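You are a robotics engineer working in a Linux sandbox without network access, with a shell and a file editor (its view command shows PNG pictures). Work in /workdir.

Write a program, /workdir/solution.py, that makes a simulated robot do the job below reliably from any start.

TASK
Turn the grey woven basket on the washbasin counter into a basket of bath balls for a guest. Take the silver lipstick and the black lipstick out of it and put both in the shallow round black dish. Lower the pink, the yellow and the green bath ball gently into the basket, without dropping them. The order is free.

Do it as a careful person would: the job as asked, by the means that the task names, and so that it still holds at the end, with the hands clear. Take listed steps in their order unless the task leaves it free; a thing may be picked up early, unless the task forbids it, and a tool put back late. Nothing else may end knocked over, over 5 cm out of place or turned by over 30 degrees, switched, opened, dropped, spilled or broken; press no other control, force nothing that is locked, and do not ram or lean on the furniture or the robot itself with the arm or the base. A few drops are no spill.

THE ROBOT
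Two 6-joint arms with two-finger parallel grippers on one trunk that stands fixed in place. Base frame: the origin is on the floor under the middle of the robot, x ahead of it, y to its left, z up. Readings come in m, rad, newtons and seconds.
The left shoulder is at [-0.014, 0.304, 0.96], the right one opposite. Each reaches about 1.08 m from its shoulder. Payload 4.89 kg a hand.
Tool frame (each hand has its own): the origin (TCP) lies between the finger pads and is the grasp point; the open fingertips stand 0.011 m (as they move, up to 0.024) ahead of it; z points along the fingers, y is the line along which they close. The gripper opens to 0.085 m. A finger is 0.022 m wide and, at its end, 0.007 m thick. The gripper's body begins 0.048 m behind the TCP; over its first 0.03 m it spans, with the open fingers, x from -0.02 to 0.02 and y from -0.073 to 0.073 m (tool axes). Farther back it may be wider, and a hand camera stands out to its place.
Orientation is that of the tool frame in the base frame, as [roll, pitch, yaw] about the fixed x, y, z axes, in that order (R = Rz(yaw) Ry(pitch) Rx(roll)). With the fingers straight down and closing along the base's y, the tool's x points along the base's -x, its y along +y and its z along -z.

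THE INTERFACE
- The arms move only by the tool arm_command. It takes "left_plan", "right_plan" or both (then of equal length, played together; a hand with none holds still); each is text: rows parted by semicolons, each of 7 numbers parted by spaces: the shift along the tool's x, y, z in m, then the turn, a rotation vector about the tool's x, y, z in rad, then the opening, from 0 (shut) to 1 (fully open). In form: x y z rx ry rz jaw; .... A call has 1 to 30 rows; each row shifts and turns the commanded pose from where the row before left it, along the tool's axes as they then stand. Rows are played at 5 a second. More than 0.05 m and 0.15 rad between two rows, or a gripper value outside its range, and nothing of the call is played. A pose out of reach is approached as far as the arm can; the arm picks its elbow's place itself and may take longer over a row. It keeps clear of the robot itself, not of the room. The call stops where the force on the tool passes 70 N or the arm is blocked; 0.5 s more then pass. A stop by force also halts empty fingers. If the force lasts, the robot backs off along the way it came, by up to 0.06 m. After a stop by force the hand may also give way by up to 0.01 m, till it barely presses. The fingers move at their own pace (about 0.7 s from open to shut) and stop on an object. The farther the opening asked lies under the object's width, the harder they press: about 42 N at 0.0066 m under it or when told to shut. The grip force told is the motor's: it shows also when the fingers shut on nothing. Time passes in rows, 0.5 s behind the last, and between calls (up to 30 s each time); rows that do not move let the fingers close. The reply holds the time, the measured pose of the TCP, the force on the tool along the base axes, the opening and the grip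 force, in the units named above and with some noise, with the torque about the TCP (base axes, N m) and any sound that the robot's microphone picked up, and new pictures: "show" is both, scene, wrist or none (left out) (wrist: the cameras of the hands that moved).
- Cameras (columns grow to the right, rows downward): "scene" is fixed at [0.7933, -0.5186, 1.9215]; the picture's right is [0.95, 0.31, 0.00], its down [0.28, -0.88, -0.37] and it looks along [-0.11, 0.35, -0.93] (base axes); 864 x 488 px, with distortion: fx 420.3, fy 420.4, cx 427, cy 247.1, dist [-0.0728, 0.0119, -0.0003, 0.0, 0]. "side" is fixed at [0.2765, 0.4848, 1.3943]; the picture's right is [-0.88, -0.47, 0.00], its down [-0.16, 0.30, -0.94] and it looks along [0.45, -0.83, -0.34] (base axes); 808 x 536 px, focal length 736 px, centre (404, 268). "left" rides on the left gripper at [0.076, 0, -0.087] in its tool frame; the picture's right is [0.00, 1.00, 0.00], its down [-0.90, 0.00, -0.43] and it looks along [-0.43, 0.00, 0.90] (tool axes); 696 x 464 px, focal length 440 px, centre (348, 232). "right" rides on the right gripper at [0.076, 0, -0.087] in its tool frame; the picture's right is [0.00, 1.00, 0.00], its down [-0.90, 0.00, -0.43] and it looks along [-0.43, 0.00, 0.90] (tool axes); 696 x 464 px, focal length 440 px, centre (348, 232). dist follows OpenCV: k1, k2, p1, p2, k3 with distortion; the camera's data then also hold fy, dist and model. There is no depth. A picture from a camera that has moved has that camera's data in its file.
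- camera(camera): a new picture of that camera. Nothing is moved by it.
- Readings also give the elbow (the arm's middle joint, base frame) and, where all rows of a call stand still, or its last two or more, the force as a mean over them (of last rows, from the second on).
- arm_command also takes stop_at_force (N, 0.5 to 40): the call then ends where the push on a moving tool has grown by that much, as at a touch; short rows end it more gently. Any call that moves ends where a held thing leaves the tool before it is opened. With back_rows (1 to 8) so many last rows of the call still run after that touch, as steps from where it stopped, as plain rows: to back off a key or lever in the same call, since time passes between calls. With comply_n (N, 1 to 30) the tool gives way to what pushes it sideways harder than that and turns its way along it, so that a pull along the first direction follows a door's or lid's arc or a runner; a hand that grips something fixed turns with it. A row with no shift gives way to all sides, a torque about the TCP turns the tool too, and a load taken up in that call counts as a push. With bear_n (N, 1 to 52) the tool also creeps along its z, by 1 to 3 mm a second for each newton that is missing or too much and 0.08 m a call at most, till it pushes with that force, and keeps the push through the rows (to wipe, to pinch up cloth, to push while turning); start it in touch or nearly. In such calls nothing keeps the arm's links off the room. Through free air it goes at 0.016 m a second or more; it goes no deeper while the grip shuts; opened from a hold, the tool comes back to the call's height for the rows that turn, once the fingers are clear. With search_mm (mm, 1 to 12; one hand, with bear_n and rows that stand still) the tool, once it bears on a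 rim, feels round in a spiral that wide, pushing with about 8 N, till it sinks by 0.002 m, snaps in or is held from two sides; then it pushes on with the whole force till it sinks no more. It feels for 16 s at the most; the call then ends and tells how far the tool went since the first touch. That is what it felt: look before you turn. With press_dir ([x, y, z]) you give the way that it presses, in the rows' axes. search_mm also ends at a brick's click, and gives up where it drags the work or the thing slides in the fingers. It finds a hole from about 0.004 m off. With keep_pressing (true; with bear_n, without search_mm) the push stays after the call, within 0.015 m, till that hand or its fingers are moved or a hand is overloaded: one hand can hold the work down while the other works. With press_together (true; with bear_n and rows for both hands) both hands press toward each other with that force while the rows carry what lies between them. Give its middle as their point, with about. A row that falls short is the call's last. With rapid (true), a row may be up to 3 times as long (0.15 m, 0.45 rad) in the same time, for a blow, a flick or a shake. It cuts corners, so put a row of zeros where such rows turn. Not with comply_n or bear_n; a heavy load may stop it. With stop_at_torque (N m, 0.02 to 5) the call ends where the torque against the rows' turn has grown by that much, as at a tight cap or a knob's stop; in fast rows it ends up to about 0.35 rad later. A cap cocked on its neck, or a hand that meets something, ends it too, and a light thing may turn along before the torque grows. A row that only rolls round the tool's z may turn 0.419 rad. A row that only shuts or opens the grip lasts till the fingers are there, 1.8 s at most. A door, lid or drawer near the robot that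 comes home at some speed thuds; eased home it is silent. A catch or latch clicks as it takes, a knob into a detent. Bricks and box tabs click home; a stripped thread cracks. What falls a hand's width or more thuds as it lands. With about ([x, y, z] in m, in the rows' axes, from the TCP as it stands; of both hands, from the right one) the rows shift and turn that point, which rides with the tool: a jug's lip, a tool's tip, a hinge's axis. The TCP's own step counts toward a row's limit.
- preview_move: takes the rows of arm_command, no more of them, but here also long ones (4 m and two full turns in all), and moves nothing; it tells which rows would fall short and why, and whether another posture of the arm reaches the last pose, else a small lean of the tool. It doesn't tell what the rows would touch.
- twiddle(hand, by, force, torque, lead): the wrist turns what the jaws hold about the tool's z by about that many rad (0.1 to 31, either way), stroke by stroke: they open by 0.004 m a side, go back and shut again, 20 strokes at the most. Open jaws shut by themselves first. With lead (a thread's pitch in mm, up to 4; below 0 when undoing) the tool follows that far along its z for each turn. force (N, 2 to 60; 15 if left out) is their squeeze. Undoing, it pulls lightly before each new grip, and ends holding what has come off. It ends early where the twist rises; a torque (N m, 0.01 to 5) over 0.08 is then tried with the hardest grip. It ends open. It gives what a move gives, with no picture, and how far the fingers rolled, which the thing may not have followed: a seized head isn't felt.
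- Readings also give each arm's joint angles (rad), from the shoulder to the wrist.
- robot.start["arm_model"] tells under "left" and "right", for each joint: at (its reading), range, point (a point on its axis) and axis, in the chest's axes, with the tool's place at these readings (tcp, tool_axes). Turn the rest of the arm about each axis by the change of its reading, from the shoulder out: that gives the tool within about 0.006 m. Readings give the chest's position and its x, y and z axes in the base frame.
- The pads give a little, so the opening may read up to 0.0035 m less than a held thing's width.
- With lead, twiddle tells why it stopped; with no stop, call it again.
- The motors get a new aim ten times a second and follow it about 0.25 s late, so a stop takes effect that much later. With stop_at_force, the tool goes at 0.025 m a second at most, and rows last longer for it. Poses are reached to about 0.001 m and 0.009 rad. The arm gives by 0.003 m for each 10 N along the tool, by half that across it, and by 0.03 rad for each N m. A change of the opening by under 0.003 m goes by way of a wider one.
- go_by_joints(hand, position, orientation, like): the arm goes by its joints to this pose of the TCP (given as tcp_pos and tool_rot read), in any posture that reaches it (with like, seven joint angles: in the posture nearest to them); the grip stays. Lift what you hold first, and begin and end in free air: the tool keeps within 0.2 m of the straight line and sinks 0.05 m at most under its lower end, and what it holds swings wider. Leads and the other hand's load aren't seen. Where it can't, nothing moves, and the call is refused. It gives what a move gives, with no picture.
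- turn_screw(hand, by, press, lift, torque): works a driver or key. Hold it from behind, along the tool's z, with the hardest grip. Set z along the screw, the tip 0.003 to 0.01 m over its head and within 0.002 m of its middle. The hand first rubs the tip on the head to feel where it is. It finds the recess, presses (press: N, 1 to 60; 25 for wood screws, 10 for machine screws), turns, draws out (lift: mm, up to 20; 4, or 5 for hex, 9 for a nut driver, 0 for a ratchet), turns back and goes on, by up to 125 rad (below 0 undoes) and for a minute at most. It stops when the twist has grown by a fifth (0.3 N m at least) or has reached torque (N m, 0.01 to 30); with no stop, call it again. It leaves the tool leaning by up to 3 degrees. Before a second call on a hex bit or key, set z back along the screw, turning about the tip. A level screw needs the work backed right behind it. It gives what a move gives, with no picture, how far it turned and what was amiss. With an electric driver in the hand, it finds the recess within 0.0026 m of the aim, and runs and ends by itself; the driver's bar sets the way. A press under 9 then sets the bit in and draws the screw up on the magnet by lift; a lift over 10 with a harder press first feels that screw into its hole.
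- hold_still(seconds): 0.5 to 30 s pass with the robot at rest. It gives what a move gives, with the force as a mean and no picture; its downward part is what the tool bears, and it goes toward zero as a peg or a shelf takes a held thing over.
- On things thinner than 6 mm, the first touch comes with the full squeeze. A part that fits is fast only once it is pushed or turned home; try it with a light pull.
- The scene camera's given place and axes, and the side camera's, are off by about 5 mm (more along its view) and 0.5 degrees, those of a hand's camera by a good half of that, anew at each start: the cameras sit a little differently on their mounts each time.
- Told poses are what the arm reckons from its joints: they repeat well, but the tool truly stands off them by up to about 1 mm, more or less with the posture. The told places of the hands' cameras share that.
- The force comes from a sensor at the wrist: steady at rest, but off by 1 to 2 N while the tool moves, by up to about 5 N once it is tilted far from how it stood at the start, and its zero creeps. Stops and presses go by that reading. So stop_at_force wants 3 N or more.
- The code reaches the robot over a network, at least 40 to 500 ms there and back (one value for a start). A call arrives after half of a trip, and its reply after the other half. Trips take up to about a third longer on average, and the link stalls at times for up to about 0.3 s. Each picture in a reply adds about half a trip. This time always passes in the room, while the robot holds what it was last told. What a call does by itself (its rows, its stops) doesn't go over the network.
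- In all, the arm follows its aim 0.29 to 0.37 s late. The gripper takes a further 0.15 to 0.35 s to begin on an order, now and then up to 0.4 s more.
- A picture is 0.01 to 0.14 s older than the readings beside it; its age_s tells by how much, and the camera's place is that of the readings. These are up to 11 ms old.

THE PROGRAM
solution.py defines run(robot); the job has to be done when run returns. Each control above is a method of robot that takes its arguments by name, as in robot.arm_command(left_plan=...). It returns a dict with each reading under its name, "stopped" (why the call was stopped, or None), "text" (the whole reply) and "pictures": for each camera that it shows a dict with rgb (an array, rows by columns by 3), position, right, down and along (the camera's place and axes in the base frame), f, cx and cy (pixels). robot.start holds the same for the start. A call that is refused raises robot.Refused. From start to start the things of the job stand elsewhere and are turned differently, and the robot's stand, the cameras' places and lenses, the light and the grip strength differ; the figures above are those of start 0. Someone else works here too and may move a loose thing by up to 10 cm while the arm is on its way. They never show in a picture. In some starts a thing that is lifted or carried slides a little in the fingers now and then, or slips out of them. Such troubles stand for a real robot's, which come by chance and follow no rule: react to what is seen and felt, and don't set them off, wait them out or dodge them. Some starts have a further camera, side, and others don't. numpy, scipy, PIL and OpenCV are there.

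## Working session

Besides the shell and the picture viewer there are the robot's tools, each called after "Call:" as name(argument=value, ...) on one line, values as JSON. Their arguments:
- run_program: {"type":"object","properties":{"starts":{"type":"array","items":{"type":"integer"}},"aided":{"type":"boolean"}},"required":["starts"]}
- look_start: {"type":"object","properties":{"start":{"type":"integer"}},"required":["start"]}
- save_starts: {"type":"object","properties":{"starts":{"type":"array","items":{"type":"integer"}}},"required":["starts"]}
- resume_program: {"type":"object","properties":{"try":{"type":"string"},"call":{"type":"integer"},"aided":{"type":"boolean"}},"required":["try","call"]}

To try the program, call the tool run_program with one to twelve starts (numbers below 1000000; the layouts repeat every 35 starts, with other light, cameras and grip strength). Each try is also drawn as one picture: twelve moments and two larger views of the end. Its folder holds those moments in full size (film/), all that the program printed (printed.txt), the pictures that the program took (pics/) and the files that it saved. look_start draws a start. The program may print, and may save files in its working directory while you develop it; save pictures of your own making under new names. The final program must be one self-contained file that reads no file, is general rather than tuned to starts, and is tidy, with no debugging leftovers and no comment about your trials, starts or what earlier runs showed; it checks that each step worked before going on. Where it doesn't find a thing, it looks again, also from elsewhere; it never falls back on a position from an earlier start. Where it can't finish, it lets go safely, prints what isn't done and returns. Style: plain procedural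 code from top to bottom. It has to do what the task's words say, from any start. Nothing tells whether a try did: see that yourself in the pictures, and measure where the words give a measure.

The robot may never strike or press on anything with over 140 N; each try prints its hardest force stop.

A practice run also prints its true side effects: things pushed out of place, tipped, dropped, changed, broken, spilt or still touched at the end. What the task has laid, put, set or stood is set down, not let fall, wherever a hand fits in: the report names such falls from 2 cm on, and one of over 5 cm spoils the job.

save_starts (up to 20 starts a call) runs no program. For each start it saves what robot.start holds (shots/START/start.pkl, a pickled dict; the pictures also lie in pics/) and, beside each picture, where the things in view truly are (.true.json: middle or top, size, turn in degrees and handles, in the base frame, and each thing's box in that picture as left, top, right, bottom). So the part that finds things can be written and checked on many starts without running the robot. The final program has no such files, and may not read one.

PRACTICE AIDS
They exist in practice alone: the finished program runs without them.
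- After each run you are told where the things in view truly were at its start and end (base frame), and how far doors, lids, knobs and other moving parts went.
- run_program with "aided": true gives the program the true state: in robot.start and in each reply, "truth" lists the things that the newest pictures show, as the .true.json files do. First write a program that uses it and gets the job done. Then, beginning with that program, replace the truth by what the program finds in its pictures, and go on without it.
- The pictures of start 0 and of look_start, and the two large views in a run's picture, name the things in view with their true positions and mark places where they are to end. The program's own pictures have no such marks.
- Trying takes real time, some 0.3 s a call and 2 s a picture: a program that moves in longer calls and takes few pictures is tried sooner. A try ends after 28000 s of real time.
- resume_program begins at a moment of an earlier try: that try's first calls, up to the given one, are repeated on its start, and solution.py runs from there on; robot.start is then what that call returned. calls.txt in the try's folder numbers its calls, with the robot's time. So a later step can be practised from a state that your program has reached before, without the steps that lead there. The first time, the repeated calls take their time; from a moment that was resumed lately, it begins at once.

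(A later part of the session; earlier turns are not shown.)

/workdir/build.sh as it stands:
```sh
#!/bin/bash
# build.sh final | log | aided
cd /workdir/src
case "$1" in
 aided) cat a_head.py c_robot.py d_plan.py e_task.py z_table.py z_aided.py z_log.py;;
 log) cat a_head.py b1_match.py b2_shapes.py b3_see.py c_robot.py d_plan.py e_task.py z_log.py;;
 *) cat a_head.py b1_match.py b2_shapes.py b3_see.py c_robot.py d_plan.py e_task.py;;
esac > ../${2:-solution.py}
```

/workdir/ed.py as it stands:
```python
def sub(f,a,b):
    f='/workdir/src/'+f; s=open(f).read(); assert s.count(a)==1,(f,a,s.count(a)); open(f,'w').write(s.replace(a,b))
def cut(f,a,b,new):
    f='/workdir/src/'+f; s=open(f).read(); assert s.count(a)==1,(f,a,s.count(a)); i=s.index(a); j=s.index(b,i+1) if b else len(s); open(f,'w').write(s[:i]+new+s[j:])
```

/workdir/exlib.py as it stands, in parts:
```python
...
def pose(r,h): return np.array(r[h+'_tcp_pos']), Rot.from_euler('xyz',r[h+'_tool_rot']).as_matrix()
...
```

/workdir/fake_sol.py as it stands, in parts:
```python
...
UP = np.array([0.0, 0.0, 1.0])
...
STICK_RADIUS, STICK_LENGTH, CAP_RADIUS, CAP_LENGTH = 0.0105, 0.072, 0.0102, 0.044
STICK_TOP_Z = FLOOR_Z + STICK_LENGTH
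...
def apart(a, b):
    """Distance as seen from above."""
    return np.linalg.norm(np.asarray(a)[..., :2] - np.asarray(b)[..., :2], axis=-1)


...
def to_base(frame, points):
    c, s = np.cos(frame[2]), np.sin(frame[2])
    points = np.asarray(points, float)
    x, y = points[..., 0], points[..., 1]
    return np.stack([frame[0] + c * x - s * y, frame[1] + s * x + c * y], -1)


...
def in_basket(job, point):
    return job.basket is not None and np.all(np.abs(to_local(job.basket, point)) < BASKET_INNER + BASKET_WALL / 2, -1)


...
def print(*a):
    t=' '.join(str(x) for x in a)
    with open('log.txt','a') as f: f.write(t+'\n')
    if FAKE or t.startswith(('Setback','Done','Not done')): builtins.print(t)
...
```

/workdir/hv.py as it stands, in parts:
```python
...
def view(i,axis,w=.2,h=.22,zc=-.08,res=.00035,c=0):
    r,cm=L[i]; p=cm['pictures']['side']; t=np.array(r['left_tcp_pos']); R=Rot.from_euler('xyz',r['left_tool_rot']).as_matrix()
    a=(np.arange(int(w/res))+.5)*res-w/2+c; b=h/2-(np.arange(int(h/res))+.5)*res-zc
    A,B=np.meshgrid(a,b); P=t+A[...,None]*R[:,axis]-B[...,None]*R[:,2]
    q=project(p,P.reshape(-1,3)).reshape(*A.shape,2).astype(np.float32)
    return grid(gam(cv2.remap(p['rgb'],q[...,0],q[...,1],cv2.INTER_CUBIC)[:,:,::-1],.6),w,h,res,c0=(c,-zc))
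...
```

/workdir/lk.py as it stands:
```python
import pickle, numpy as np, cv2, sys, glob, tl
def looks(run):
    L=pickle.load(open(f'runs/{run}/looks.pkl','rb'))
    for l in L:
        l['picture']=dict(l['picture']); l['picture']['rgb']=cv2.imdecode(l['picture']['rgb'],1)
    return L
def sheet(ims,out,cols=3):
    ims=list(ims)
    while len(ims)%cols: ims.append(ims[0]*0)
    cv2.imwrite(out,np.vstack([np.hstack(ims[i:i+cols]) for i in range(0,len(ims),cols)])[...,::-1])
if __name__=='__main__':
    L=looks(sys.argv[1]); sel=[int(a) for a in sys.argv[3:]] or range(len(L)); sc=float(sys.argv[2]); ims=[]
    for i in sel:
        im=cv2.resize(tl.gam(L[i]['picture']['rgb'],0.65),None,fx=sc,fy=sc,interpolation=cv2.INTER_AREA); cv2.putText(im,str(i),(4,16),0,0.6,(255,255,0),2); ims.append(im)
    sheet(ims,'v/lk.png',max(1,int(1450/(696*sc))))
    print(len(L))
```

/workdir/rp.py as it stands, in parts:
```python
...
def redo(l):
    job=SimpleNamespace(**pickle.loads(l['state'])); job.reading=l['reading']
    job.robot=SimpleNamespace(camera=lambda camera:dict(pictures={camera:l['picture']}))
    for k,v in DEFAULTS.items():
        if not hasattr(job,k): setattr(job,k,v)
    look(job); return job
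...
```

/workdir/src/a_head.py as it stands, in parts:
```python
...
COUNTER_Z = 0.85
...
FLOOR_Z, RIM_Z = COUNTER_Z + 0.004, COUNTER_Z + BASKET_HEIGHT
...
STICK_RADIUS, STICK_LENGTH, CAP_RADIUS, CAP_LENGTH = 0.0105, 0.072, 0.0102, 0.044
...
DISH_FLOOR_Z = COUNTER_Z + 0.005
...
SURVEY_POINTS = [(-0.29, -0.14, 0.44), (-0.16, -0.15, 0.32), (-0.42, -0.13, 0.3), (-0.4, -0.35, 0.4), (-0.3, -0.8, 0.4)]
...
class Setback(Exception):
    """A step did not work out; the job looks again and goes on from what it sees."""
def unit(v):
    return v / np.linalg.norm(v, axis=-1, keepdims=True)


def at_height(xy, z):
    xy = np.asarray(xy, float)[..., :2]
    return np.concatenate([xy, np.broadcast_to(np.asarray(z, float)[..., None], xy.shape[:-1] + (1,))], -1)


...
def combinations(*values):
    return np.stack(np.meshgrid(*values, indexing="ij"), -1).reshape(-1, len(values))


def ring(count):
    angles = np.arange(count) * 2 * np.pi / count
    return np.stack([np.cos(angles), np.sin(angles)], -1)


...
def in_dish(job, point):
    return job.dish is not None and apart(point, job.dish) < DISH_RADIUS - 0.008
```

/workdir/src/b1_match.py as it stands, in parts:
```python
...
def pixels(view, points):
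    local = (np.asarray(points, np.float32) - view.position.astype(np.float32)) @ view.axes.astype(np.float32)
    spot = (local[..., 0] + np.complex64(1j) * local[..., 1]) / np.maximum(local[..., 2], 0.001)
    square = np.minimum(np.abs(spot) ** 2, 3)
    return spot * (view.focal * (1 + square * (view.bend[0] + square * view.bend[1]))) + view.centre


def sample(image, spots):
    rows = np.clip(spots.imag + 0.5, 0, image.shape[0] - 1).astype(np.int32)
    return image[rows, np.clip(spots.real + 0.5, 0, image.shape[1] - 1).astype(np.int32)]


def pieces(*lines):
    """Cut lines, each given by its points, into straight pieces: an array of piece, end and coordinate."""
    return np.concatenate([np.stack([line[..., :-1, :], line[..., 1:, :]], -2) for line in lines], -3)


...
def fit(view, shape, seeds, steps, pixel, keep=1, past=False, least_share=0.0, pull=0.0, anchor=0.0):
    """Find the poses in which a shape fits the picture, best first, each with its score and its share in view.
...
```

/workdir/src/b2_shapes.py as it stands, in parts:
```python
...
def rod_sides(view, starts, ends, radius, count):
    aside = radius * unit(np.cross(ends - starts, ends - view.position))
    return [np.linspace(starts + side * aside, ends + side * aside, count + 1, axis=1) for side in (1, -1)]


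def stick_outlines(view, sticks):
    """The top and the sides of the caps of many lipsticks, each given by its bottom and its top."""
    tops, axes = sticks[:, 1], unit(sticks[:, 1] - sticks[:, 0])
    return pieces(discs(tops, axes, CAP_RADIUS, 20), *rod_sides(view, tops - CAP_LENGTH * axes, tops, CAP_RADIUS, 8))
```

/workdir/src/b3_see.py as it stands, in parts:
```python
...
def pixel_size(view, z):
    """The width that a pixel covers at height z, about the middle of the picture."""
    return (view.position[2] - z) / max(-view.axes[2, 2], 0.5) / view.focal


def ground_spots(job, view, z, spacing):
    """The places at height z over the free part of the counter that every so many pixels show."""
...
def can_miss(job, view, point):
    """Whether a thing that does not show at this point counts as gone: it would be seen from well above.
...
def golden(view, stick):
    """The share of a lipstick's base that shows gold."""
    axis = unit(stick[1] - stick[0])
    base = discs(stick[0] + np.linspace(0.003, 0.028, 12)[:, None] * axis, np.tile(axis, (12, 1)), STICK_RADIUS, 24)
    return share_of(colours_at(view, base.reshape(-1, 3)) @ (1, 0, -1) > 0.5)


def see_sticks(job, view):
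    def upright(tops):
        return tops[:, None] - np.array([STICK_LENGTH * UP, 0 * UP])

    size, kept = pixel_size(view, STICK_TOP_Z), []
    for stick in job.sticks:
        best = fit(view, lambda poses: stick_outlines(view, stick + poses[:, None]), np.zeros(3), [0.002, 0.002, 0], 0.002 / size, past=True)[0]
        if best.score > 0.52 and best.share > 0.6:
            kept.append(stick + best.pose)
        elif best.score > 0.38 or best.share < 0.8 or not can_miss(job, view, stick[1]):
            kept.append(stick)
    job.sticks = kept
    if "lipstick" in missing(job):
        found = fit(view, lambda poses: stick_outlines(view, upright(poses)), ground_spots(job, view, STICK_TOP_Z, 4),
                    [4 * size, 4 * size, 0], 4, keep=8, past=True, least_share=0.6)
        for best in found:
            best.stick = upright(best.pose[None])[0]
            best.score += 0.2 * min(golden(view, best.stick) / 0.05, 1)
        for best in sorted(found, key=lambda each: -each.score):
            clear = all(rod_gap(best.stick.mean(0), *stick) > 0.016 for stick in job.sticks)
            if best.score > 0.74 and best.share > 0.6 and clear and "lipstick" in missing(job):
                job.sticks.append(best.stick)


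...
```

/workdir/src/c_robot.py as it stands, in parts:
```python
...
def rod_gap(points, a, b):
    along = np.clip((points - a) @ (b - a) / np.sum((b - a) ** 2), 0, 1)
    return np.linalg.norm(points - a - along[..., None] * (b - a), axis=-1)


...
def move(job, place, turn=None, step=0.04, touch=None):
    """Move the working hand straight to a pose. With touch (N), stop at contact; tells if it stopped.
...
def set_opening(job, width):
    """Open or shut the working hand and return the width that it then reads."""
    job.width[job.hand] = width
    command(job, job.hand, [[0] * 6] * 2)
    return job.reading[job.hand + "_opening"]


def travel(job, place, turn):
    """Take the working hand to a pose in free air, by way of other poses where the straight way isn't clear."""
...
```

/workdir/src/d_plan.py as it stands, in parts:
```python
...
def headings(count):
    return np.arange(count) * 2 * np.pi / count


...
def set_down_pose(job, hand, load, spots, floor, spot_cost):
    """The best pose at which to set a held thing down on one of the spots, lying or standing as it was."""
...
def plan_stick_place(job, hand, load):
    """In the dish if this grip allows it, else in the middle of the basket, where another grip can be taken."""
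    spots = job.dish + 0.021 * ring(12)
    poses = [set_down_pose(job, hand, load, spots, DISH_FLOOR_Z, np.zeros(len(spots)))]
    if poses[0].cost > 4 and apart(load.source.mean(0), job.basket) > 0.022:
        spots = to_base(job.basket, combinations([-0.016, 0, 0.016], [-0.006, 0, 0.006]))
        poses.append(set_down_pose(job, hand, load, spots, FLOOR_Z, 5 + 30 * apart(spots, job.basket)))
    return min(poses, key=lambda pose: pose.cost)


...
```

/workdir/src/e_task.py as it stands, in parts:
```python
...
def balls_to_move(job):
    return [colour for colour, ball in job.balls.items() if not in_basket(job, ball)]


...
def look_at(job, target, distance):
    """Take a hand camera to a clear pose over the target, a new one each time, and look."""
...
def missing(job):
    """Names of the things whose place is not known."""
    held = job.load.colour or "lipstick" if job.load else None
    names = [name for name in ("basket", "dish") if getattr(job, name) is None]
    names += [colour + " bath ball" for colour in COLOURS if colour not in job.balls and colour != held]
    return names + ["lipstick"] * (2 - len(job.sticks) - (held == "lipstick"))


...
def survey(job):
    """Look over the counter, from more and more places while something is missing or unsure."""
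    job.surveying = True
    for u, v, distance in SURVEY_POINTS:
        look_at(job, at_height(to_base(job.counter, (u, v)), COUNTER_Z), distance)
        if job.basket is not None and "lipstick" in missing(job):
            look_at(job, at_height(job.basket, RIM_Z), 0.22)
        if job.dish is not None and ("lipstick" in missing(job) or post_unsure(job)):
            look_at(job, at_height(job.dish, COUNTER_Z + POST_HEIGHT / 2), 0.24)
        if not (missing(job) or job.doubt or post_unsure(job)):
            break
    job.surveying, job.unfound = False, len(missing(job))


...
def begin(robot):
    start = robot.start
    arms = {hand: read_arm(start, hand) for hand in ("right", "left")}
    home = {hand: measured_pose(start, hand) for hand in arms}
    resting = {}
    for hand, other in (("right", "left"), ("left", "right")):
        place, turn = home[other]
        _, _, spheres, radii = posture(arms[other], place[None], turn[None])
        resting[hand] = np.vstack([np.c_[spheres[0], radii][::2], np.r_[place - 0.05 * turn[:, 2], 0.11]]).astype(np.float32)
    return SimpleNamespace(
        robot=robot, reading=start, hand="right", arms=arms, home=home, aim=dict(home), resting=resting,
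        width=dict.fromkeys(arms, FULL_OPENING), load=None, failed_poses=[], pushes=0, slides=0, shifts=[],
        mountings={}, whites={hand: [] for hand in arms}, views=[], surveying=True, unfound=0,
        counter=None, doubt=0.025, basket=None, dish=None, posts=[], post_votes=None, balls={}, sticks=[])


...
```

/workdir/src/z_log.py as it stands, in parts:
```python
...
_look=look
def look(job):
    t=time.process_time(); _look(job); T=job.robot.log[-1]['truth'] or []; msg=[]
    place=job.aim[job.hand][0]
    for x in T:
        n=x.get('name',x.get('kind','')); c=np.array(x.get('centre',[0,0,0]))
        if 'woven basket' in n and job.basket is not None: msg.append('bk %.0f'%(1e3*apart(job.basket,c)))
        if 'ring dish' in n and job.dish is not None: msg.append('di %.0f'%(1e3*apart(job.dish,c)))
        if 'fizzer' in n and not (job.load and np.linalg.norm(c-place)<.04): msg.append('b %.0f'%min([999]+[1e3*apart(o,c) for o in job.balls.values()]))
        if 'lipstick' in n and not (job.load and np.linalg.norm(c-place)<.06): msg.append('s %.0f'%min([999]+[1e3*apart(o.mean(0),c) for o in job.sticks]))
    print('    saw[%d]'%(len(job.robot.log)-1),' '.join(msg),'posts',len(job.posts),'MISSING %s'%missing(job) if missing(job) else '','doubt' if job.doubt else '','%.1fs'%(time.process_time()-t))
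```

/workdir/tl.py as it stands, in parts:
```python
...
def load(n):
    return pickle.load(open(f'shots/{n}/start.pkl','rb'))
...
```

View /workdir/v/lk.png

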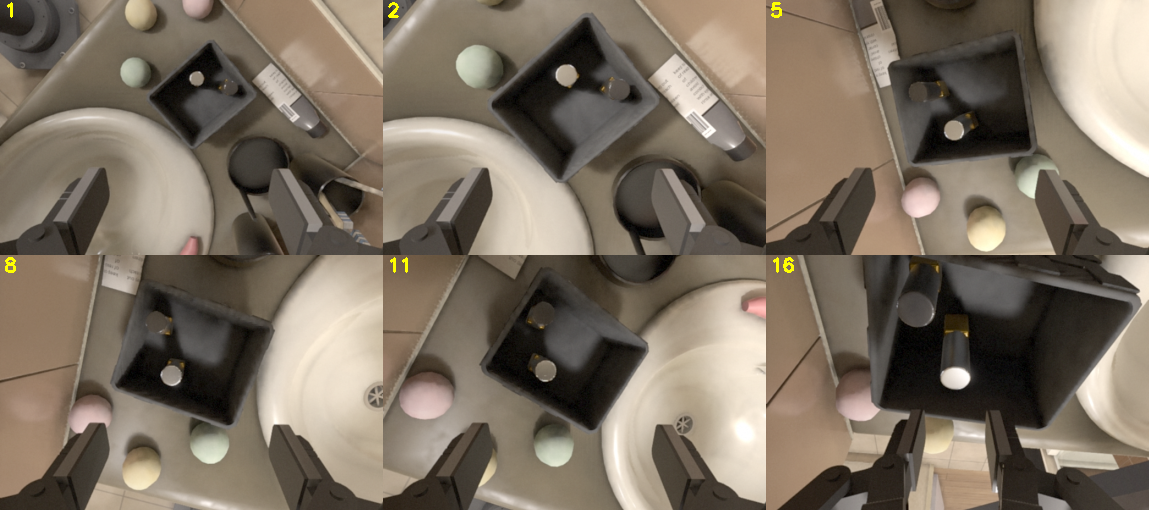

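```bash
cd /workdir && cat rp.py; cat vt.py | head -30; grep -h 'saw' runs/014_start43/log.txt | sed -n '8,13p'; grep -h saw runs/014_start48/log.txt | head -5; grep -c 'MISSING' runs/01[34]*/log.txt | tr '\n' ' ' | sed 's/runs.//g; s/.log.txt//g'
```

```text
"""rp.py RUN:i:j.. : redo single logged looks from their logged state; overlay -> v/p.png (truth balls in white)"""
import sys, pickle, time, glob, os, lk, tl
exec(''.join(open(f'src/{f}.py').read() for f in 'a_head b1_match b2_shapes b3_see c_robot d_plan e_task'.split()))
np.set_printoptions(precision=1,suppress=True,linewidth=190)
src=open('replay.py').read(); exec(src[src.index('def draw'):src.index('def replay')])
def redo(l):
    job=SimpleNamespace(**pickle.loads(l['state'])); job.reading=l['reading']
    job.robot=SimpleNamespace(camera=lambda camera:dict(pictures={camera:l['picture']}))
    for k,v in DEFAULTS.items():
        if not hasattr(job,k): setattr(job,k,v)
    look(job); return job
DEFAULTS=dict(failed_poses=[])
if __name__=='__main__':
    ims=[]
    for a in sys.argv[1:]:
        run,*show=a.split(':'); L=lk.looks(os.path.basename(run))
        for i in map(int,show):
            l=L[i]; st=pickle.loads(l['state']); S=pickle.load(open(f'runs/{os.path.basename(run)}/start.pkl','rb')); st['mountings']={l['camera']:camera_mounting(S,l['camera'])}; l['state']=pickle.dumps(st); job=redo(l); im=overlay(job,l); v=read_view(l['picture'],job.mountings[l['camera']])
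            for t in tl.get(l['truth'] or [],'bath fizzer'): draw(im,v,ball_outlines(v,np.array(t['centre'])[None]-[0,0,.0015]),(255,255,255))
            cv2.putText(im,'%s %d'%(run,i),(4,16),0,.5,(255,255,0),1); ims.append(im)
    lk.sheet(ims,'v/p.png',2)
import numpy as np, cv2, tl, lk, sys, time
BLURS=(1,1.6,3,6)
exec(open('src/a_head.py').read()); exec(open('src/c_robot.py').read()); exec(open('src/b1_match.py').read()); exec(open('src/z_table.py').read())
def draw(im,view,outline,col,sc=1):
    e=pixels(view,outline).reshape(-1,2)
    for a,b in e:
        if abs(a)<3000 and abs(b)<3000:
            m=(a+b)/2; a=m+(a-m)*.5; b=m+(b-m)*.5
            cv2.line(im,(int((a.real+.5)*sc*16-8),int((a.imag+.5)*sc*16-8)),(int((b.real+.5)*sc*16-8),int((b.imag+.5)*sc*16-8)),col,1,cv2.LINE_AA,4)
CAP_RADIUS,CAP_LENGTH=0.0102,0.044
exec(open('src/b2_shapes.py').read())
import pickle,glob,os
def calibrate(start,hand):
    place,turn=measured_pose(start,hand); view=read_view(start['pictures'][hand])
    outline=(place+pad_outline()@turn.T-view.position)@view.axes
    view.position,view.axes=np.zeros(3),np.eye(3)
    shifts=np.arange(-8,9)*0.0012
    best=fit(view,lambda poses: moved_by(poses,outline)+poses[:,3,None,None,None]*UP,combinations(shifts,shifts,[0],shifts),[.0012,.0012,.01,.0012],4,keep=6)[0]
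    return best
def mask_hand(view,place,turn,width,spheres=()):
    pts=finger_points(round(width,4))
    for side in (1,-1):
        own=np.vstack([pts[pts[:,1]*side>0],[(x,side*width/2,z) for x in (-.011,.011) for z in (tip_ahead(width),-.035)]])
        q=pixels(view,place+own@turn.T); hull=cv2.convexHull(np.int32(np.c_[q.real,q.imag]))
        cv2.fillConvexPoly(view.seen,hull,0); cv2.polylines(view.seen,[hull],True,0,9)
    if len(spheres):
        q=pixels(view,ball_outlines(view,place+spheres[:,:3]@turn.T,spheres[0,3]+.002)).ravel()
        cv2.fillConvexPoly(view.seen,cv2.convexHull(np.int32(np.c_[q.real,q.imag])),0)
RUNS=[d.split('/')[1] for d in sorted(glob.glob('runs/0*/looks.pkl'))]
def views(run,cal=True):
    saw[8] di 3 b 3 bk 2 b 2 b 2 s 3 posts 5   0.3s
    saw[9] s 1 di 3 b 3 bk 2 b 2 b 2 s 1 s 3 posts 2   0.3s
    saw[10] s 2 di 3 b 2 bk 2 b 1 b 1 s 2 s 2 posts 2   0.3s
    saw[11] s 1 di 1 b 2 bk 2 b 1 b 1 s 1 posts 2   0.3s
    saw[12] s 1 di 1 b 2 bk 2 b 1 b 1 posts 2   0.3s
    saw[13] s 2 di 1 s 2 b 2 bk 2 b 1 b 1 s 2 s 2 posts 2   0.3s
    saw[1] s 1 di 1 s 2 b 72 bk 2 b 1 b 2 s 1 s 2 posts 10 MISSING ['pink bath ball']  1.3s
    saw[2] di 3 s 1 b 72 bk 2 b 1 b 2 s 1 s 1 posts 3 MISSING ['pink bath ball']  0.3s
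    saw[3] s 1 di 2 s 2 b 72 bk 4 b 1 b 2 s 1 s 2 posts 1 MISSING ['pink bath ball']  0.3s
    saw[4] s 2 di 2 s 2 b 2 bk 1 b 2 b 2 s 2 s 2 posts 1   0.3s
    saw[5] s 1 di 2 s 1 b 2 bk 0 b 2 b 2 s 1 s 1 posts 1   0.3s
013_start28:0 013_start3:0 013_start33:4 013_start4:3 014_start40:3 014_start41:3 014_start42:3 014_start43:4 014_start44:1 014_start45:0 014_start46:4 014_start47:15 014_start48:3 014_start49:5 
```

```bash
cd /workdir && cat > t_st.py <<'EOF'
import sys, glob, os
sys.argv=sys.argv[:1]
exec(open('rp.py').read().split("if __name__")[0])
out=[]
def see_sticks(job,view):
    def upright(tops): return tops[:, None] - np.array([STICK_LENGTH * UP, 0 * UP])
    size=pixel_size(view,STICK_TOP_Z)
    found = fit(view, lambda poses: stick_outlines(view, upright(poses)), ground_spots(job, view, STICK_TOP_Z, 4),[4 * size, 4 * size, 0], 4, keep=8, past=True, least_share=0.6)
    out.append([(b.pose,b.score,b.share,golden(view,upright(b.pose[None])[0]),view.position.copy(),bool(in_basket(job,b.pose)) if job.basket is not None else False) for b in found])
R=[]
for run in sorted(glob.glob('runs/01[34]*/looks.pkl')):
    run=run.split('/')[1]; L=lk.looks(run)
    T=None
    for i,l in enumerate(L):
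        st=pickle.loads(l['state'])
        if l['camera'] not in('left','right') or st.get('counter') is None: continue
        if st['load'] or st.get('slides'): break
        redo(l); bk=[t for t in l['truth'] if 'woven' in t['name']]
        if not bk: continue
        true=to_base([*bk[0]['centre'][:2],np.radians(bk[0]['yaw'])],[(.042,-.02),(.011,.024)])
        for p,s,sh,g,c,ib in out[-1]:
            d=apart(true,p); R.append((run,i,int(np.argmin(d)) if d.min()<.006 else -1,s,sh,g,c[2]-STICK_TOP_Z,ib,p,d.min()))
pickle.dump(R,open('/tmp/st.pkl','wb'))
EOF
python t_st.py && python - <<'EOF'
import pickle, numpy as np
R=pickle.load(open('/tmp/st.pkl','rb'))
for k in (0,1,-1):
    s=np.array([r[3]+.2*min(r[5]/.05,1) for r in R if r[2]==k and r[4]>.6]); print(k,len(s),np.percentile(s,[0,5,25,50,75,95,99,100]).round(2))
print([(r[1],round(r[3],2),round(r[5],2),round(r[6],2)) for r in R if r[0].endswith('47') and r[2]==0])
F=sorted([r for r in R if r[2]==-1 and r[4]>.6],key=lambda r:-(r[3]+.2*min(r[5]/.05,1)))[:10]
for r in F: print(r[0][9:],r[1],'%.2f gold %.2f inb %s d %.0f'%(r[3],r[5],r[7],r[9]*1e3))
s=np.array([r[3]+.2*min(r[5]/.05,1) for r in R if r[2]==-1 and r[4]>.6 and r[7] and r[9]>.016]); print('false in basket',len(s),np.sort(s)[-6:].round(2))
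EOF
```

```text
0 77 [0.48 0.57 0.66 0.76 0.9  0.99 1.03 1.03]
1 74 [0.66 0.73 0.83 0.95 1.01 1.06 1.07 1.07]
-1 394 [0.19 0.25 0.29 0.33 0.38 0.52 0.67 0.76]
[(2, np.float64(0.45), np.float64(0.12), np.float64(0.24)), (3, np.float64(0.6), np.float64(0.0), np.float64(0.23)), (4, np.float64(0.48), np.float64(0.12), np.float64(0.24)), (5, np.float64(0.54), np.float64(0.21), np.float64(0.23)), (6, np.float64(0.65), np.float64(0.0), np.float64(0.22)), (6, np.float64(0.65), np.float64(0.0), np.float64(0.22)), (6, np.float64(0.65), np.float64(0.0), np.float64(0.22)), (8, np.float64(0.47), np.float64(0.16), np.float64(0.24)), (11, np.float64(0.43), np.float64(0.1), np.float64(0.23)), (14, np.float64(0.41), np.float64(0.14), np.float64(0.24)), (16, np.float64(0.72), np.float64(0.24), np.float64(0.12)), (16, np.float64(0.7), np.float64(0.25), np.float64(0.12)), (16, np.float64(0.69), np.float64(0.24), np.float64(0.12))]
43 2 0.56 gold 0.45 inb True d 11
43 2 0.56 gold 0.45 inb True d 14
47 15 0.48 gold 0.45 inb True d 14
47 15 0.48 gold 0.41 inb True d 17
47 9 0.46 gold 0.37 inb True d 19
43 3 0.44 gold 0.16 inb True d 14
47 9 0.43 gold 0.37 inb True d 22
48 4 0.40 gold 0.10 inb True d 18
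47 10 0.39 gold 0.24 inb True d 17
48 3 0.38 gold 0.28 inb True d 20
false in basket 63 [0.58 0.59 0.6  0.63 0.66 0.68]
```

```bash
cd /workdir && python - <<'EOF'
import pickle, numpy as np
R=pickle.load(open('/tmp/st.pkl','rb'))
B={}
for r in R:
    if r[2]==0 and r[4]>.6: B[r[0],r[1]]=max(B.get((r[0],r[1]),(0,0)),(r[3]+.2*min(r[5]/.05,1),r[6]))
s=np.array(list(B.values()))
for lo,hi in ((0,.17),(.17,.26),(.26,.5)):
    m=(s[:,1]>lo)&(s[:,1]<=hi); print(lo,hi,m.sum(),np.sort(s[m,0]).round(2))
EOF
```

```text
0 0.17 9 [0.68 0.69 0.73 0.83 0.84 0.91 0.92 0.93 1.01]
0.17 0.26 34 [0.55 0.6  0.6  0.61 0.61 0.62 0.63 0.64 0.65 0.65 0.65 0.66 0.67 0.68
 0.68 0.69 0.69 0.7  0.73 0.74 0.74 0.76 0.78 0.81 0.82 0.83 0.83 0.87
 0.91 0.95 0.96 0.99 0.99 1.03]
0.26 0.5 12 [0.48 0.5  0.57 0.57 0.64 0.76 0.87 0.88 0.89 0.92 0.94 0.96]
```

```bash
cd /workdir && python - <<'EOF'
import pickle, numpy as np, collections
R=pickle.load(open('/tmp/st.pkl','rb'))
for thr in (.45,.5,.55):
    first={}; false=[]
    for r in R:
        sc=r[3]+.2*min(r[5]/.05,1)
        if r[4]<=.6 or sc<thr: continue
        again=any(q[0]==r[0] and q[1]<r[1] and q[4]>.6 and q[3]+.2*min(q[5]/.05,1)>thr and np.linalg.norm(q[8]-r[8])<.004 for q in R)
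        if sc>.74 or again:
            if r[2]==0: first.setdefault(r[0][9:],r[1])
            if r[2]==-1 and r[9]>.016: false.append((r[0][9:],r[1],round(float(sc),2),round(r[9]*1e3)))
    print(thr,first,false)
EOF
```

```text
0.45 {'28': 1, '3': 1, '33': 2, '4': 1, '40': 2, '41': 2, '42': 1, '43': 1, '44': 2, '45': 1, '46': 2, '47': 3, '48': 1, '49': 3} [('47', 15, 0.68, 17)]
0.5 {'28': 1, '3': 1, '33': 2, '4': 1, '40': 3, '41': 2, '42': 1, '43': 1, '44': 2, '45': 1, '46': 2, '47': 3, '48': 1, '49': 3} [('47', 15, 0.68, 17)]
0.55 {'28': 1, '3': 1, '33': 2, '4': 1, '40': 3, '41': 3, '42': 1, '43': 1, '44': 2, '45': 1, '46': 2, '47': 3, '48': 1, '49': 4} [('47', 15, 0.68, 17)]
```

```bash
cd /workdir && cat > /tmp/e1.py <<'EOF'
from ed import *
cut('b3_see.py','def see_sticks(job, view):','def look(job):','''def upright_sticks(job, view):
    """Fits of a standing lipstick. A weak fit gains from one at the same place that was seen from elsewhere."""
    def sticks(tops):
        return tops[:, None] - np.array([STICK_LENGTH * UP, 0 * UP])

    size = 4 * pixel_size(view, STICK_TOP_Z)
    found = fit(view, lambda poses: stick_outlines(view, sticks(poses)), ground_spots(job, view, STICK_TOP_Z, 4),
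                [size, size, 0], 4, keep=8, past=True, least_share=0.6)
    for best in found:
        best.stick, sight = sticks(best.pose[None])[0], unit(view.position - best.pose)
        best.score += 0.2 * min(golden(view, best.stick) / 0.05, 1)
        if best.score > 0.52 and best.share > 0.6:
            best.score += 0.22 * any(apart(top, best.pose) < 0.004 and sight @ way < 0.988 for top, way in job.sightings)
            job.sightings.append((best.pose, sight))
    return found


def fallen_sticks(job, view):
    """Fits of a lipstick that lies or leans, with its base where the picture shows gold."""
    def sticks(poses):
        heading, rise = poses[:, 2:].T
        axes = np.c_[np.cos(rise) * np.cos(heading), np.cos(rise) * np.sin(heading), np.sin(rise)]
        ground = np.where(in_basket(job, poses) | in_dish(job, poses), FLOOR_Z, COUNTER_Z)
        bases = at_height(poses, ground + STICK_RADIUS * np.cos(rise) + 0.014 * np.abs(np.sin(rise)))
        return bases[:, None] + np.array([[-0.014], [STICK_LENGTH - 0.014]]) * axes[:, None]

    spots = ground_spots(job, view, COUNTER_Z + 2 * STICK_RADIUS, 3)
    spots = spots[(sample(view.colour, pixels(view, spots)) - view.white) @ (1, 0, -1) > 0.5]
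    spots = np.unique(np.round(spots[:, :2] / 0.006), axis=0) * 0.006
    near = combinations([-0.004, 0, 0.004], [-0.004, 0, 0.004], headings(36), [0, 0.4])
    found = fit(view, lambda poses: fallen_outlines(view, sticks(poses)), np.reshape(np.pad(spots, ((0, 0), (0, 2)))[:, None] + near, (-1, 4)),
                [0.002, 0.002, 0.08, 0.08], 0.003 / pixel_size(view, COUNTER_Z), keep=6, past=True, least_share=0.6)
    for best in found:
        best.stick = sticks(best.pose[None])[0]
        best.score += 0.2 * min(golden(view, best.stick) / 0.2, 1) - 0.02
    return found


def see_sticks(job, view):
    size, kept = pixel_size(view, STICK_TOP_Z), []
    for stick in job.sticks:
        best = fit(view, lambda poses: stick_outlines(view, stick + poses[:, None]), np.zeros(3), [0.002, 0.002, 0],
                   0.002 / size, past=True)[0]
        if best.score > 0.52 and best.share > 0.6:
            kept.append(stick + best.pose)
        elif best.score > 0.38 or best.share < 0.8 or not can_miss(job, view, stick[1]):
            kept.append(stick)
    job.sticks = kept
    for search in (upright_sticks, fallen_sticks):
        for best in sorted(search(job, view) if "lipstick" in missing(job) else [], key=lambda each: -each.score):
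            clear = all(rod_gap(np.linspace(*best.stick, 5), *stick).min() > 0.016 for stick in job.sticks)
            if best.score > 0.74 and best.share > 0.6 and clear and "lipstick" in missing(job):
                job.sticks.append(best.stick)
    if "lipstick" not in missing(job):
        job.sightings = []


''')
open('/workdir/src/b2_shapes.py','a').write('''

def fallen_outlines(view, sticks):
    """The same with the sides and the end of the base, which show when a lipstick lies."""
    bottoms, axes = sticks[:, 0], unit(sticks[:, 1] - sticks[:, 0])
    sides = rod_sides(view, bottoms, sticks[:, 1] - CAP_LENGTH * axes, STICK_RADIUS + 0.001, 5)
    return np.concatenate([stick_outlines(view, sticks), pieces(*sides, np.linspace(sides[0][:, 0], sides[1][:, 0], 5, axis=1))], 1)
''')
sub('e_task.py','''posts=[], post_votes=None, balls={}, sticks=[])''','''posts=[], post_votes=None, balls={}, sticks=[], sightings=[])''')
sub('e_task.py','''    for u, v, distance in SURVEY_POINTS:
        look_at(job, at_height(to_base(job.counter, (u, v)), COUNTER_Z), distance)
        if job.basket is not None and "lipstick" in missing(job):
            look_at(job, at_height(job.basket, RIM_Z), 0.22)''','''    for number, (u, v, distance) in enumerate(SURVEY_POINTS):
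        look_at(job, at_height(to_base(job.counter, (u, v)), COUNTER_Z), distance)
        if job.basket is not None and "lipstick" in missing(job):
            look_at(job, at_height(job.basket, RIM_Z), 0.16 if number % 2 else 0.22)''')
sub('d_plan.py','''    spots = job.dish + 0.021 * ring(12)
    poses = [set_down_pose(job, hand, load, spots, DISH_FLOOR_Z, np.zeros(len(spots)))]''','''    lying = unit(load.ends[1] - load.ends[0]) @ load.up < 0.9
    spots = job.dish + (0.011 if lying else 0.021) * ring(12)
    poses = [set_down_pose(job, hand, load, spots, DISH_FLOOR_Z, np.zeros(len(spots)))]''')
EOF
PYTHONPATH=. python /tmp/e1.py; sed -i 's/DEFAULTS=dict(failed_poses=\[\])/DEFAULTS=dict(failed_poses=[],sightings=[])/' rp.py
cat > src/z_drop.py <<'EOF'


# practice only: lose a load on purpose. The kind of loss is picked from the start's readings.
_pick=pick_up; PICKS=[0]
def pick_up(job,plan):
    _pick(job,plan); PICKS[0]+=1
    rng=np.random.default_rng(int(abs(job.robot.start['pictures']['scene']['rgb'].sum()))%1000); mode=rng.integers(0,4)
    if not job.load.colour and PICKS[0]==1+mode%2:
        p=job.aim[job.hand][0]; a=rng.uniform(-.5,.5)
        if mode<2: move(job,at_height(to_base(job.counter,(-.36+a*.05,-.14+a*.1)),p[2])) if not all(apart(b,to_base(job.counter,(-.36,-.14)))<9 for b in job.balls.values()) else travel(job,at_height((job.basket[:2]+job.dish)/2+.02*a,p[2]),job.aim[job.hand][1])
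        print('Setback: DROP stick mode',mode); set_opening(job,.04); set_opening(job,0); raise Setback('lost')
    if job.load.colour and len(job.balls)==2 and not job.__dict__.get('dropped') and len(balls_to_move(job))==mode%3:
        job.dropped=True; print('Setback: DROP ball'); set_opening(job,.06); set_opening(job,0); raise Setback('lost')
EOF
sed -i 's|^ \*) cat| drop) cat a_head.py b1_match.py b2_shapes.py b3_see.py c_robot.py d_plan.py e_task.py z_log.py z_drop.py;;\n *) cat|' build.sh
cat > t_fall.py <<'EOF'
# false positives of fallen_sticks on logged looks
import sys, glob, os, time
sys.argv=sys.argv[:1]
exec(open('rp.py').read().split("if __name__")[0])
out=[]
def see_sticks(job,view):
    t=time.time(); f=fallen_sticks(job,view); out.append((max([b.score for b in f if b.share>.6]+[0]),time.time()-t,cur))
for run in sorted(glob.glob('runs/01[34]*/looks.pkl')):
    run=run.split('/')[1]; L=lk.looks(run)
    for i,l in list(enumerate(L))[1:14:2]:
        cur=(run,i); redo(l)
print(len(out),np.percentile([o[1] for o in out],[50,90,100])); print([(round(float(o[0]),2),*o[2]) for o in sorted(out)[-8:]])
EOF
python t_fall.py
```

```text
98 [0.3 0.5 0.7]
[(0.61, '014_start45', 7), (0.62, '014_start48', 5), (0.64, '013_start28', 13), (0.65, '014_start49', 11), (0.65, '014_start48', 9), (0.67, '014_start48', 3), (0.67, '014_start40', 11), (0.74, '013_start4', 7)]
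```

```bash
cd /workdir && cat > src/z_drop.py <<'EOF'


# practice only: lose a load on purpose. The kind of loss is picked from the start's picture.
_pick=pick_up; PICKS=[0]
def pick_up(job,plan):
    _pick(job,plan); PICKS[0]+=1
    rng=np.random.default_rng(int(job.robot.start['pictures']['scene']['rgb'].sum())%1000); mode=rng.integers(0,6)
    if not job.load.colour and PICKS[0]==1+mode%2:
        p=job.aim[job.hand][0]; share=rng.uniform(0,.8)
        travel(job,at_height(p[:2]+share*(job.dish-p[:2]),p[2]),job.aim[job.hand][1])
        print('Setback: DROP stick %d at share %.1f'%(PICKS[0],share)); set_opening(job,.04); set_opening(job,0); raise Setback('lost')
    if job.load.colour and not job.__dict__.get('dropped') and len(balls_to_move(job))==mode%3:
        job.dropped=True; p=job.aim[job.hand][0]; share=rng.uniform(0,.8)
        travel(job,at_height(p[:2]+share*(job.basket[:2]-p[:2]),p[2]),job.aim[job.hand][1])
        print('Setback: DROP ball at share %.1f'%share); set_opening(job,.06); set_opening(job,0); raise Setback('lost')
EOF
./build.sh drop
```

```text
(no output)
```

Call:
run_program(starts=[50,51,53,54], aided=true)

```text
start 50: the program ran to its end; ended at 457 s after 236 calls; force stops 0; side effects: fizzer on the floor; fizzer was dropped, not set down; picture: runs/015_start50/film.png
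truly, at the start (base frame, m): ring dish middle [0.885, -0.473, 0.912], turned -135.0 degrees; bath fizzer middle [0.767, -0.22, 0.874], turned -43.0 degrees; woven basket middle [0.785, -0.346, 0.894], turned -135.0 degrees; bath fizzer middle [0.715, -0.149, 0.874], turned -41.0 degrees; bath fizzer middle [0.621, -0.273, 0.874], turned -166.0 degrees; basin tap lever middle [0.671, -0.733, 0.953], turned to -0.0 degrees (shut 0.0, open 25.0)
truly, at the end (base frame, m): lipstick middle [0.876, -0.454, 0.888], turned -179.0 degrees; ring dish middle [0.885, -0.473, 0.912], turned -135.0 degrees; lipstick middle [0.902, -0.456, 0.888], turned -139.0 degrees; bath fizzer middle [0.755, -0.349, 0.878], turned 157.0 degrees; woven basket middle [0.785, -0.345, 0.894], turned -135.0 degrees; bath fizzer middle [0.09, 1.02, 0.02], turned 116.0 degrees; bath fizzer middle [0.791, -0.307, 0.878], turned 157.0 degrees; basin tap lever middle [0.671, -0.733, 0.953], turned to -0.0 degrees (shut 0.0, open 25.0)
truly, parts that move: basin tap lever turns from 0 (shut) to 25 (open) degrees: -0 at the start, -0 to -0 on the way, -0 at the end; spray trigger turns from 0 (shut) to 22 (open) degrees: -0 at the start, -0 to -0 on the way, -0 at the end; soap dispenser pump slides from 0 (shut) to 14 (open) mm: -0 at the start, -0 to -0 on the way, -0 at the end; first aid tin lid turns from 0 (shut) to 100 (open) degrees: -0 at the start, -0 to -0 on the way, -0 at the end; basin tap heat collar turns from 45 (shut) to -45 (open) degrees: 0 at the start, 0 to 0 on the way, 0 at the end
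Setback: no clear pose to take a lipstick
Setback: DROP stick 2 at share 0.7
Setback: lost
Setback: the lipstick did not come to rest where it should
Setback: the lipstick did not come to rest where it should
Setback: the lipstick did not come to rest where it should
Setback: the lipstick did not come to rest where it should
Setback: the lipstick did not come to rest where it should
Setback: the things are not where they were
Setback: DROP ball at share 0.7
Setback: lost
Setback: the things are not where they were
Not done: the yellow bath ball was not found

start 51: the program ran to its end; ended at 315 s after 148 calls; force stops 0; side effects: none; picture: runs/015_start51/film.png
truly, at the start (base frame, m): ring dish middle [0.92, -0.437, 0.912], turned -135.0 degrees; bath fizzer middle [0.765, -0.112, 0.874], turned -142.0 degrees; woven basket middle [0.82, -0.311, 0.894], turned -135.0 degrees; bath fizzer middle [0.633, -0.211, 0.874], turned -89.0 degrees; bath fizzer middle [0.7, -0.274, 0.874], turned 98.0 degrees
truly, at the end (base frame, m): lipstick middle [0.902, -0.428, 0.888], turned -180.0 degrees; ring dish middle [0.92, -0.437, 0.912], turned -135.0 degrees; lipstick middle [0.933, -0.419, 0.888], turned 1.0 degrees; bath fizzer middle [0.812, -0.284, 0.877], turned 110.0 degrees; woven basket middle [0.823, -0.313, 0.894], turned -136.0 degrees; bath fizzer middle [0.818, -0.339, 0.878], turned -39.0 degrees; bath fizzer middle [0.862, -0.305, 0.878], turned 86.0 degrees
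truly, parts that move: spray trigger turns from 0 (shut) to 22 (open) degrees: -0 at the start, -0 to -0 on the way, -0 at the end; soap dispenser pump slides from 0 (shut) to 14 (open) mm: -0 at the start, -0 to -0 on the way, -0 at the end; left vanity door turns from 0 (shut) to 88 (open) degrees: 0 at the start, 0 to 0 on the way, 0 at the end
Setback: DROP stick 2 at share 0.4
Setback: lost
Setback: DROP ball at share 0.4
Setback: lost
Done: the lipsticks are in the dish, the balls in the basket.

start 53: the program ran to its end; ended at 311 s after 162 calls; force stops 0; side effects: fizzer on the floor; fizzer was dropped, not set down; picture: runs/015_start53/film.png
truly, at the start (base frame, m): lipstick middle [0.829, -0.336, 0.887], turned -125.0 degrees; ring dish middle [0.92, -0.437, 0.912], turned -135.0 degrees; bath fizzer middle [0.745, -0.109, 0.874], turned -85.0 degrees; woven basket middle [0.82, -0.311, 0.894], turned -135.0 degrees; bath fizzer middle [0.681, -0.201, 0.874], turned -31.0 degrees; bath fizzer middle [0.726, -0.257, 0.874], turned -139.0 degrees
truly, at the end (base frame, m): lipstick middle [0.91, -0.377, 0.888], turned 75.0 degrees; ring dish middle [0.922, -0.398, 0.912], turned -134.0 degrees; lipstick middle [0.904, -0.407, 0.888], turned 3.0 degrees; bath fizzer middle [0.789, -0.305, 0.878], turned 152.0 degrees; woven basket middle [0.82, -0.31, 0.894], turned -135.0 degrees; bath fizzer middle [0.194, 0.89, 0.025], turned -22.0 degrees; bath fizzer middle [0.827, -0.27, 0.878], turned -162.0 degrees
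truly, parts that move: spray trigger turns from 0 (shut) to 22 (open) degrees: -0 at the start, -0 to -0 on the way, -0 at the end; soap dispenser pump slides from 0 (shut) to 14 (open) mm: -0 at the start, -0 to -0 on the way, -0 at the end; basin tap lever turns from 0 (shut) to 25 (open) degrees: -0 at the start, -0 to -0 on the way, -0 at the end; basin tap heat collar turns from 45 (shut) to -45 (open) degrees: 0 at the start, 0 to 0 on the way, 0 at the end; first aid tin lid turns from 0 (shut) to 100 (open) degrees: -0 at the start, -0 to -0 on the way, -0 at the end
Setback: DROP stick 2 at share 0.3
Setback: lost
Setback: DROP ball at share 0.3
Setback: lost
Not done: the yellow bath ball was not found

start 54: the program ran to its end; ended at 180 s after 91 calls; force stops 0; side effects: none; picture: runs/015_start54/film.png
truly, at the start (base frame, m): lipstick middle [0.795, -0.279, 0.887], turned 44.0 degrees; ring dish middle [0.92, -0.437, 0.912], turned -135.0 degrees; lipstick middle [0.844, -0.299, 0.887], turned 44.0 degrees; bath fizzer middle [0.627, -0.209, 0.874], turned 54.0 degrees; woven basket middle [0.798, -0.306, 0.894], turned 34.0 degrees; bath fizzer middle [0.738, -0.107, 0.874], turned 117.0 degrees; bath fizzer middle [0.686, -0.247, 0.874], turned -135.0 degrees
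truly, at the end (base frame, m): lipstick middle [0.912, -0.42, 0.888], turned -106.0 degrees; ring dish middle [0.92, -0.437, 0.912], turned -135.0 degrees; lipstick middle [0.833, -0.395, 0.86], turned 133.0 degrees; bath fizzer middle [0.627, -0.209, 0.874], turned 54.0 degrees; woven basket middle [0.798, -0.306, 0.894], turned 34.0 degrees; bath fizzer middle [0.738, -0.107, 0.874], turned 117.0 degrees; bath fizzer middle [0.686, -0.247, 0.874], turned -135.0 degrees
truly, parts that move: spray trigger turns from 0 (shut) to 22 (open) degrees: -0 at the start, -0 to -0 on the way, -0 at the end; soap dispenser pump slides from 0 (shut) to 14 (open) mm: -0 at the start, -0 to -0 on the way, -0 at the end
Setback: DROP stick 2 at share 0.6
Setback: lost
Setback: no clear pose to take a lipstick
Setback: no clear pose to take a lipstick
Setback: no clear pose to take a lipstick
Setback: no clear pose to take a lipstick
Setback: no clear pose to take a lipstick
Setback: no clear pose to take a lipstick
Setback: no clear pose to take a lipstick
Not done: a lipstick is not in the dish; the yellow bath ball is not in the basket; the green bath ball is not in the basket; the pink bath ball is not in the basket
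```

```bash
cd /workdir && ./build.sh log; grep -v 'camera\|freedom' runs/015_start50/log.txt | grep -v '^#.* F \[[^]]*\] w [0-9.]* $' | cut -c1-125 | head -48; python lk.py 015_start54 0.5 12 13 14 16 >/dev/null; cp v/lk.png v/a.png; python lk.py 015_start50 0.5 1 2 11 12 13 14 15 16
```

```text
== survey
    saw[1] s 1 s 1 b 0 bk 0 b 0 b 1 s 1 s 1 posts 0 MISSING ['dish']  1.3s
    saw[2] di 0 s 1 b 0 bk 5 b 0 b 1 s 0 s 1 posts 1   0.4s
== pick_up plan_stick
    plan_stick right [ 0.7901 -0.3694  0.9276] lean 18 cost 1.61   1.7s
    saw[3] s 0 di 0 s 1 b 0 bk 5 b 0 b 1 s 0 s 1 posts 1   0.3s
    plan_stick right [ 0.7899 -0.3694  0.9276] lean 18 cost 1.60   1.6s
== put_stick
    saw[4] di 2 s 1 b 0 bk 5 b 0 b 1 s 1 posts 1   0.3s
    saw[5] di 2 s 1 b 0 bk 5 b 0 b 1 s 1 posts 2   0.3s
#20 t41.4 cpu10 arm r [0.8771, -0.4504, 0.9289] [180.0, -18.0, -100.0] F [1.3, -1.4, 1.5] w 0.0203 ['stopped in row 12 (right
    saw[6] s 1 di 2 s 1 b 0 bk 5 b 0 b 1 s 1 posts 2   0.3s
== pick_up plan_stick
== recover 
Setback: no clear pose to take a lipstick
== survey
    saw[7] s 2 di 4 s 1 b 0 bk 1 b 0 b 1 s 1 s 2 posts 2   0.3s
== pick_up plan_stick
    plan_stick right [ 0.7457 -0.3584  0.9335] lean 18 cost 4.66   1.1s
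    saw[8] di 4 s 3 b 0 bk 1 b 0 b 4 s 3 s 2 posts 2   0.4s
    plan_stick right [ 0.7456 -0.3579  0.9323] lean 18 cost 3.96   1.1s
Setback: DROP stick 2 at share 0.7
== recover 
Setback: lost
== survey
    saw[9] s 1 di 5 s 39 b 2 bk 2 b 2 b 1 s 39 s 1 posts 2 MISSING ['lipstick']  0.7s
    saw[10] s 1 di 5 s 12 b 2 bk 1 b 2 b 2 s 12 s 1 posts 2   0.6s
== pick_up plan_stick
    plan_stick right [ 0.8435 -0.4472  0.927 ] lean 26 cost 2.83   1.3s
    saw[11] di 5 s 12 b 2 bk 1 b 2 b 2 s 12 s 1 posts 2   0.3s
    plan_stick right [ 0.8435 -0.4472  0.927 ] lean 26 cost 1.97   1.3s
== put_stick
    saw[12] s 3 di 5 b 2 bk 1 b 2 b 2 s 3 posts 1   0.3s
#58 t113.0 cpu20 arm r [0.9026, -0.4582, 0.9775] [180.0, 26.0, 160.0] F [1.5, -0.9, 1.7] w 0.0203 ['stopped in row 13 (right 
== recover 
Setback: the lipstick did not come to rest where it should
== survey
    saw[13] s 3 di 5 b 3 bk 2 b 2 b 2 s 3 posts 1   0.3s
== put_stick
    saw[14] di 5 b 3 bk 2 b 2 b 2 s 3 posts 2   0.3s
    saw[15] s 4 di 5 b 3 bk 2 b 2 b 2 posts 3   0.3s
== recover 
Setback: the lipstick did not come to rest where it should
== survey
    saw[16] s 2 di 6 b 3 bk 1 b 2 b 2 s 2 posts 3   0.3s
== put_stick
    saw[17] di 6 b 3 bk 1 b 2 b 2 s 3 posts 2   0.3s
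    saw[18] s 4 di 6 b 3 bk 1 b 2 b 2 posts 1   0.3s
60
```

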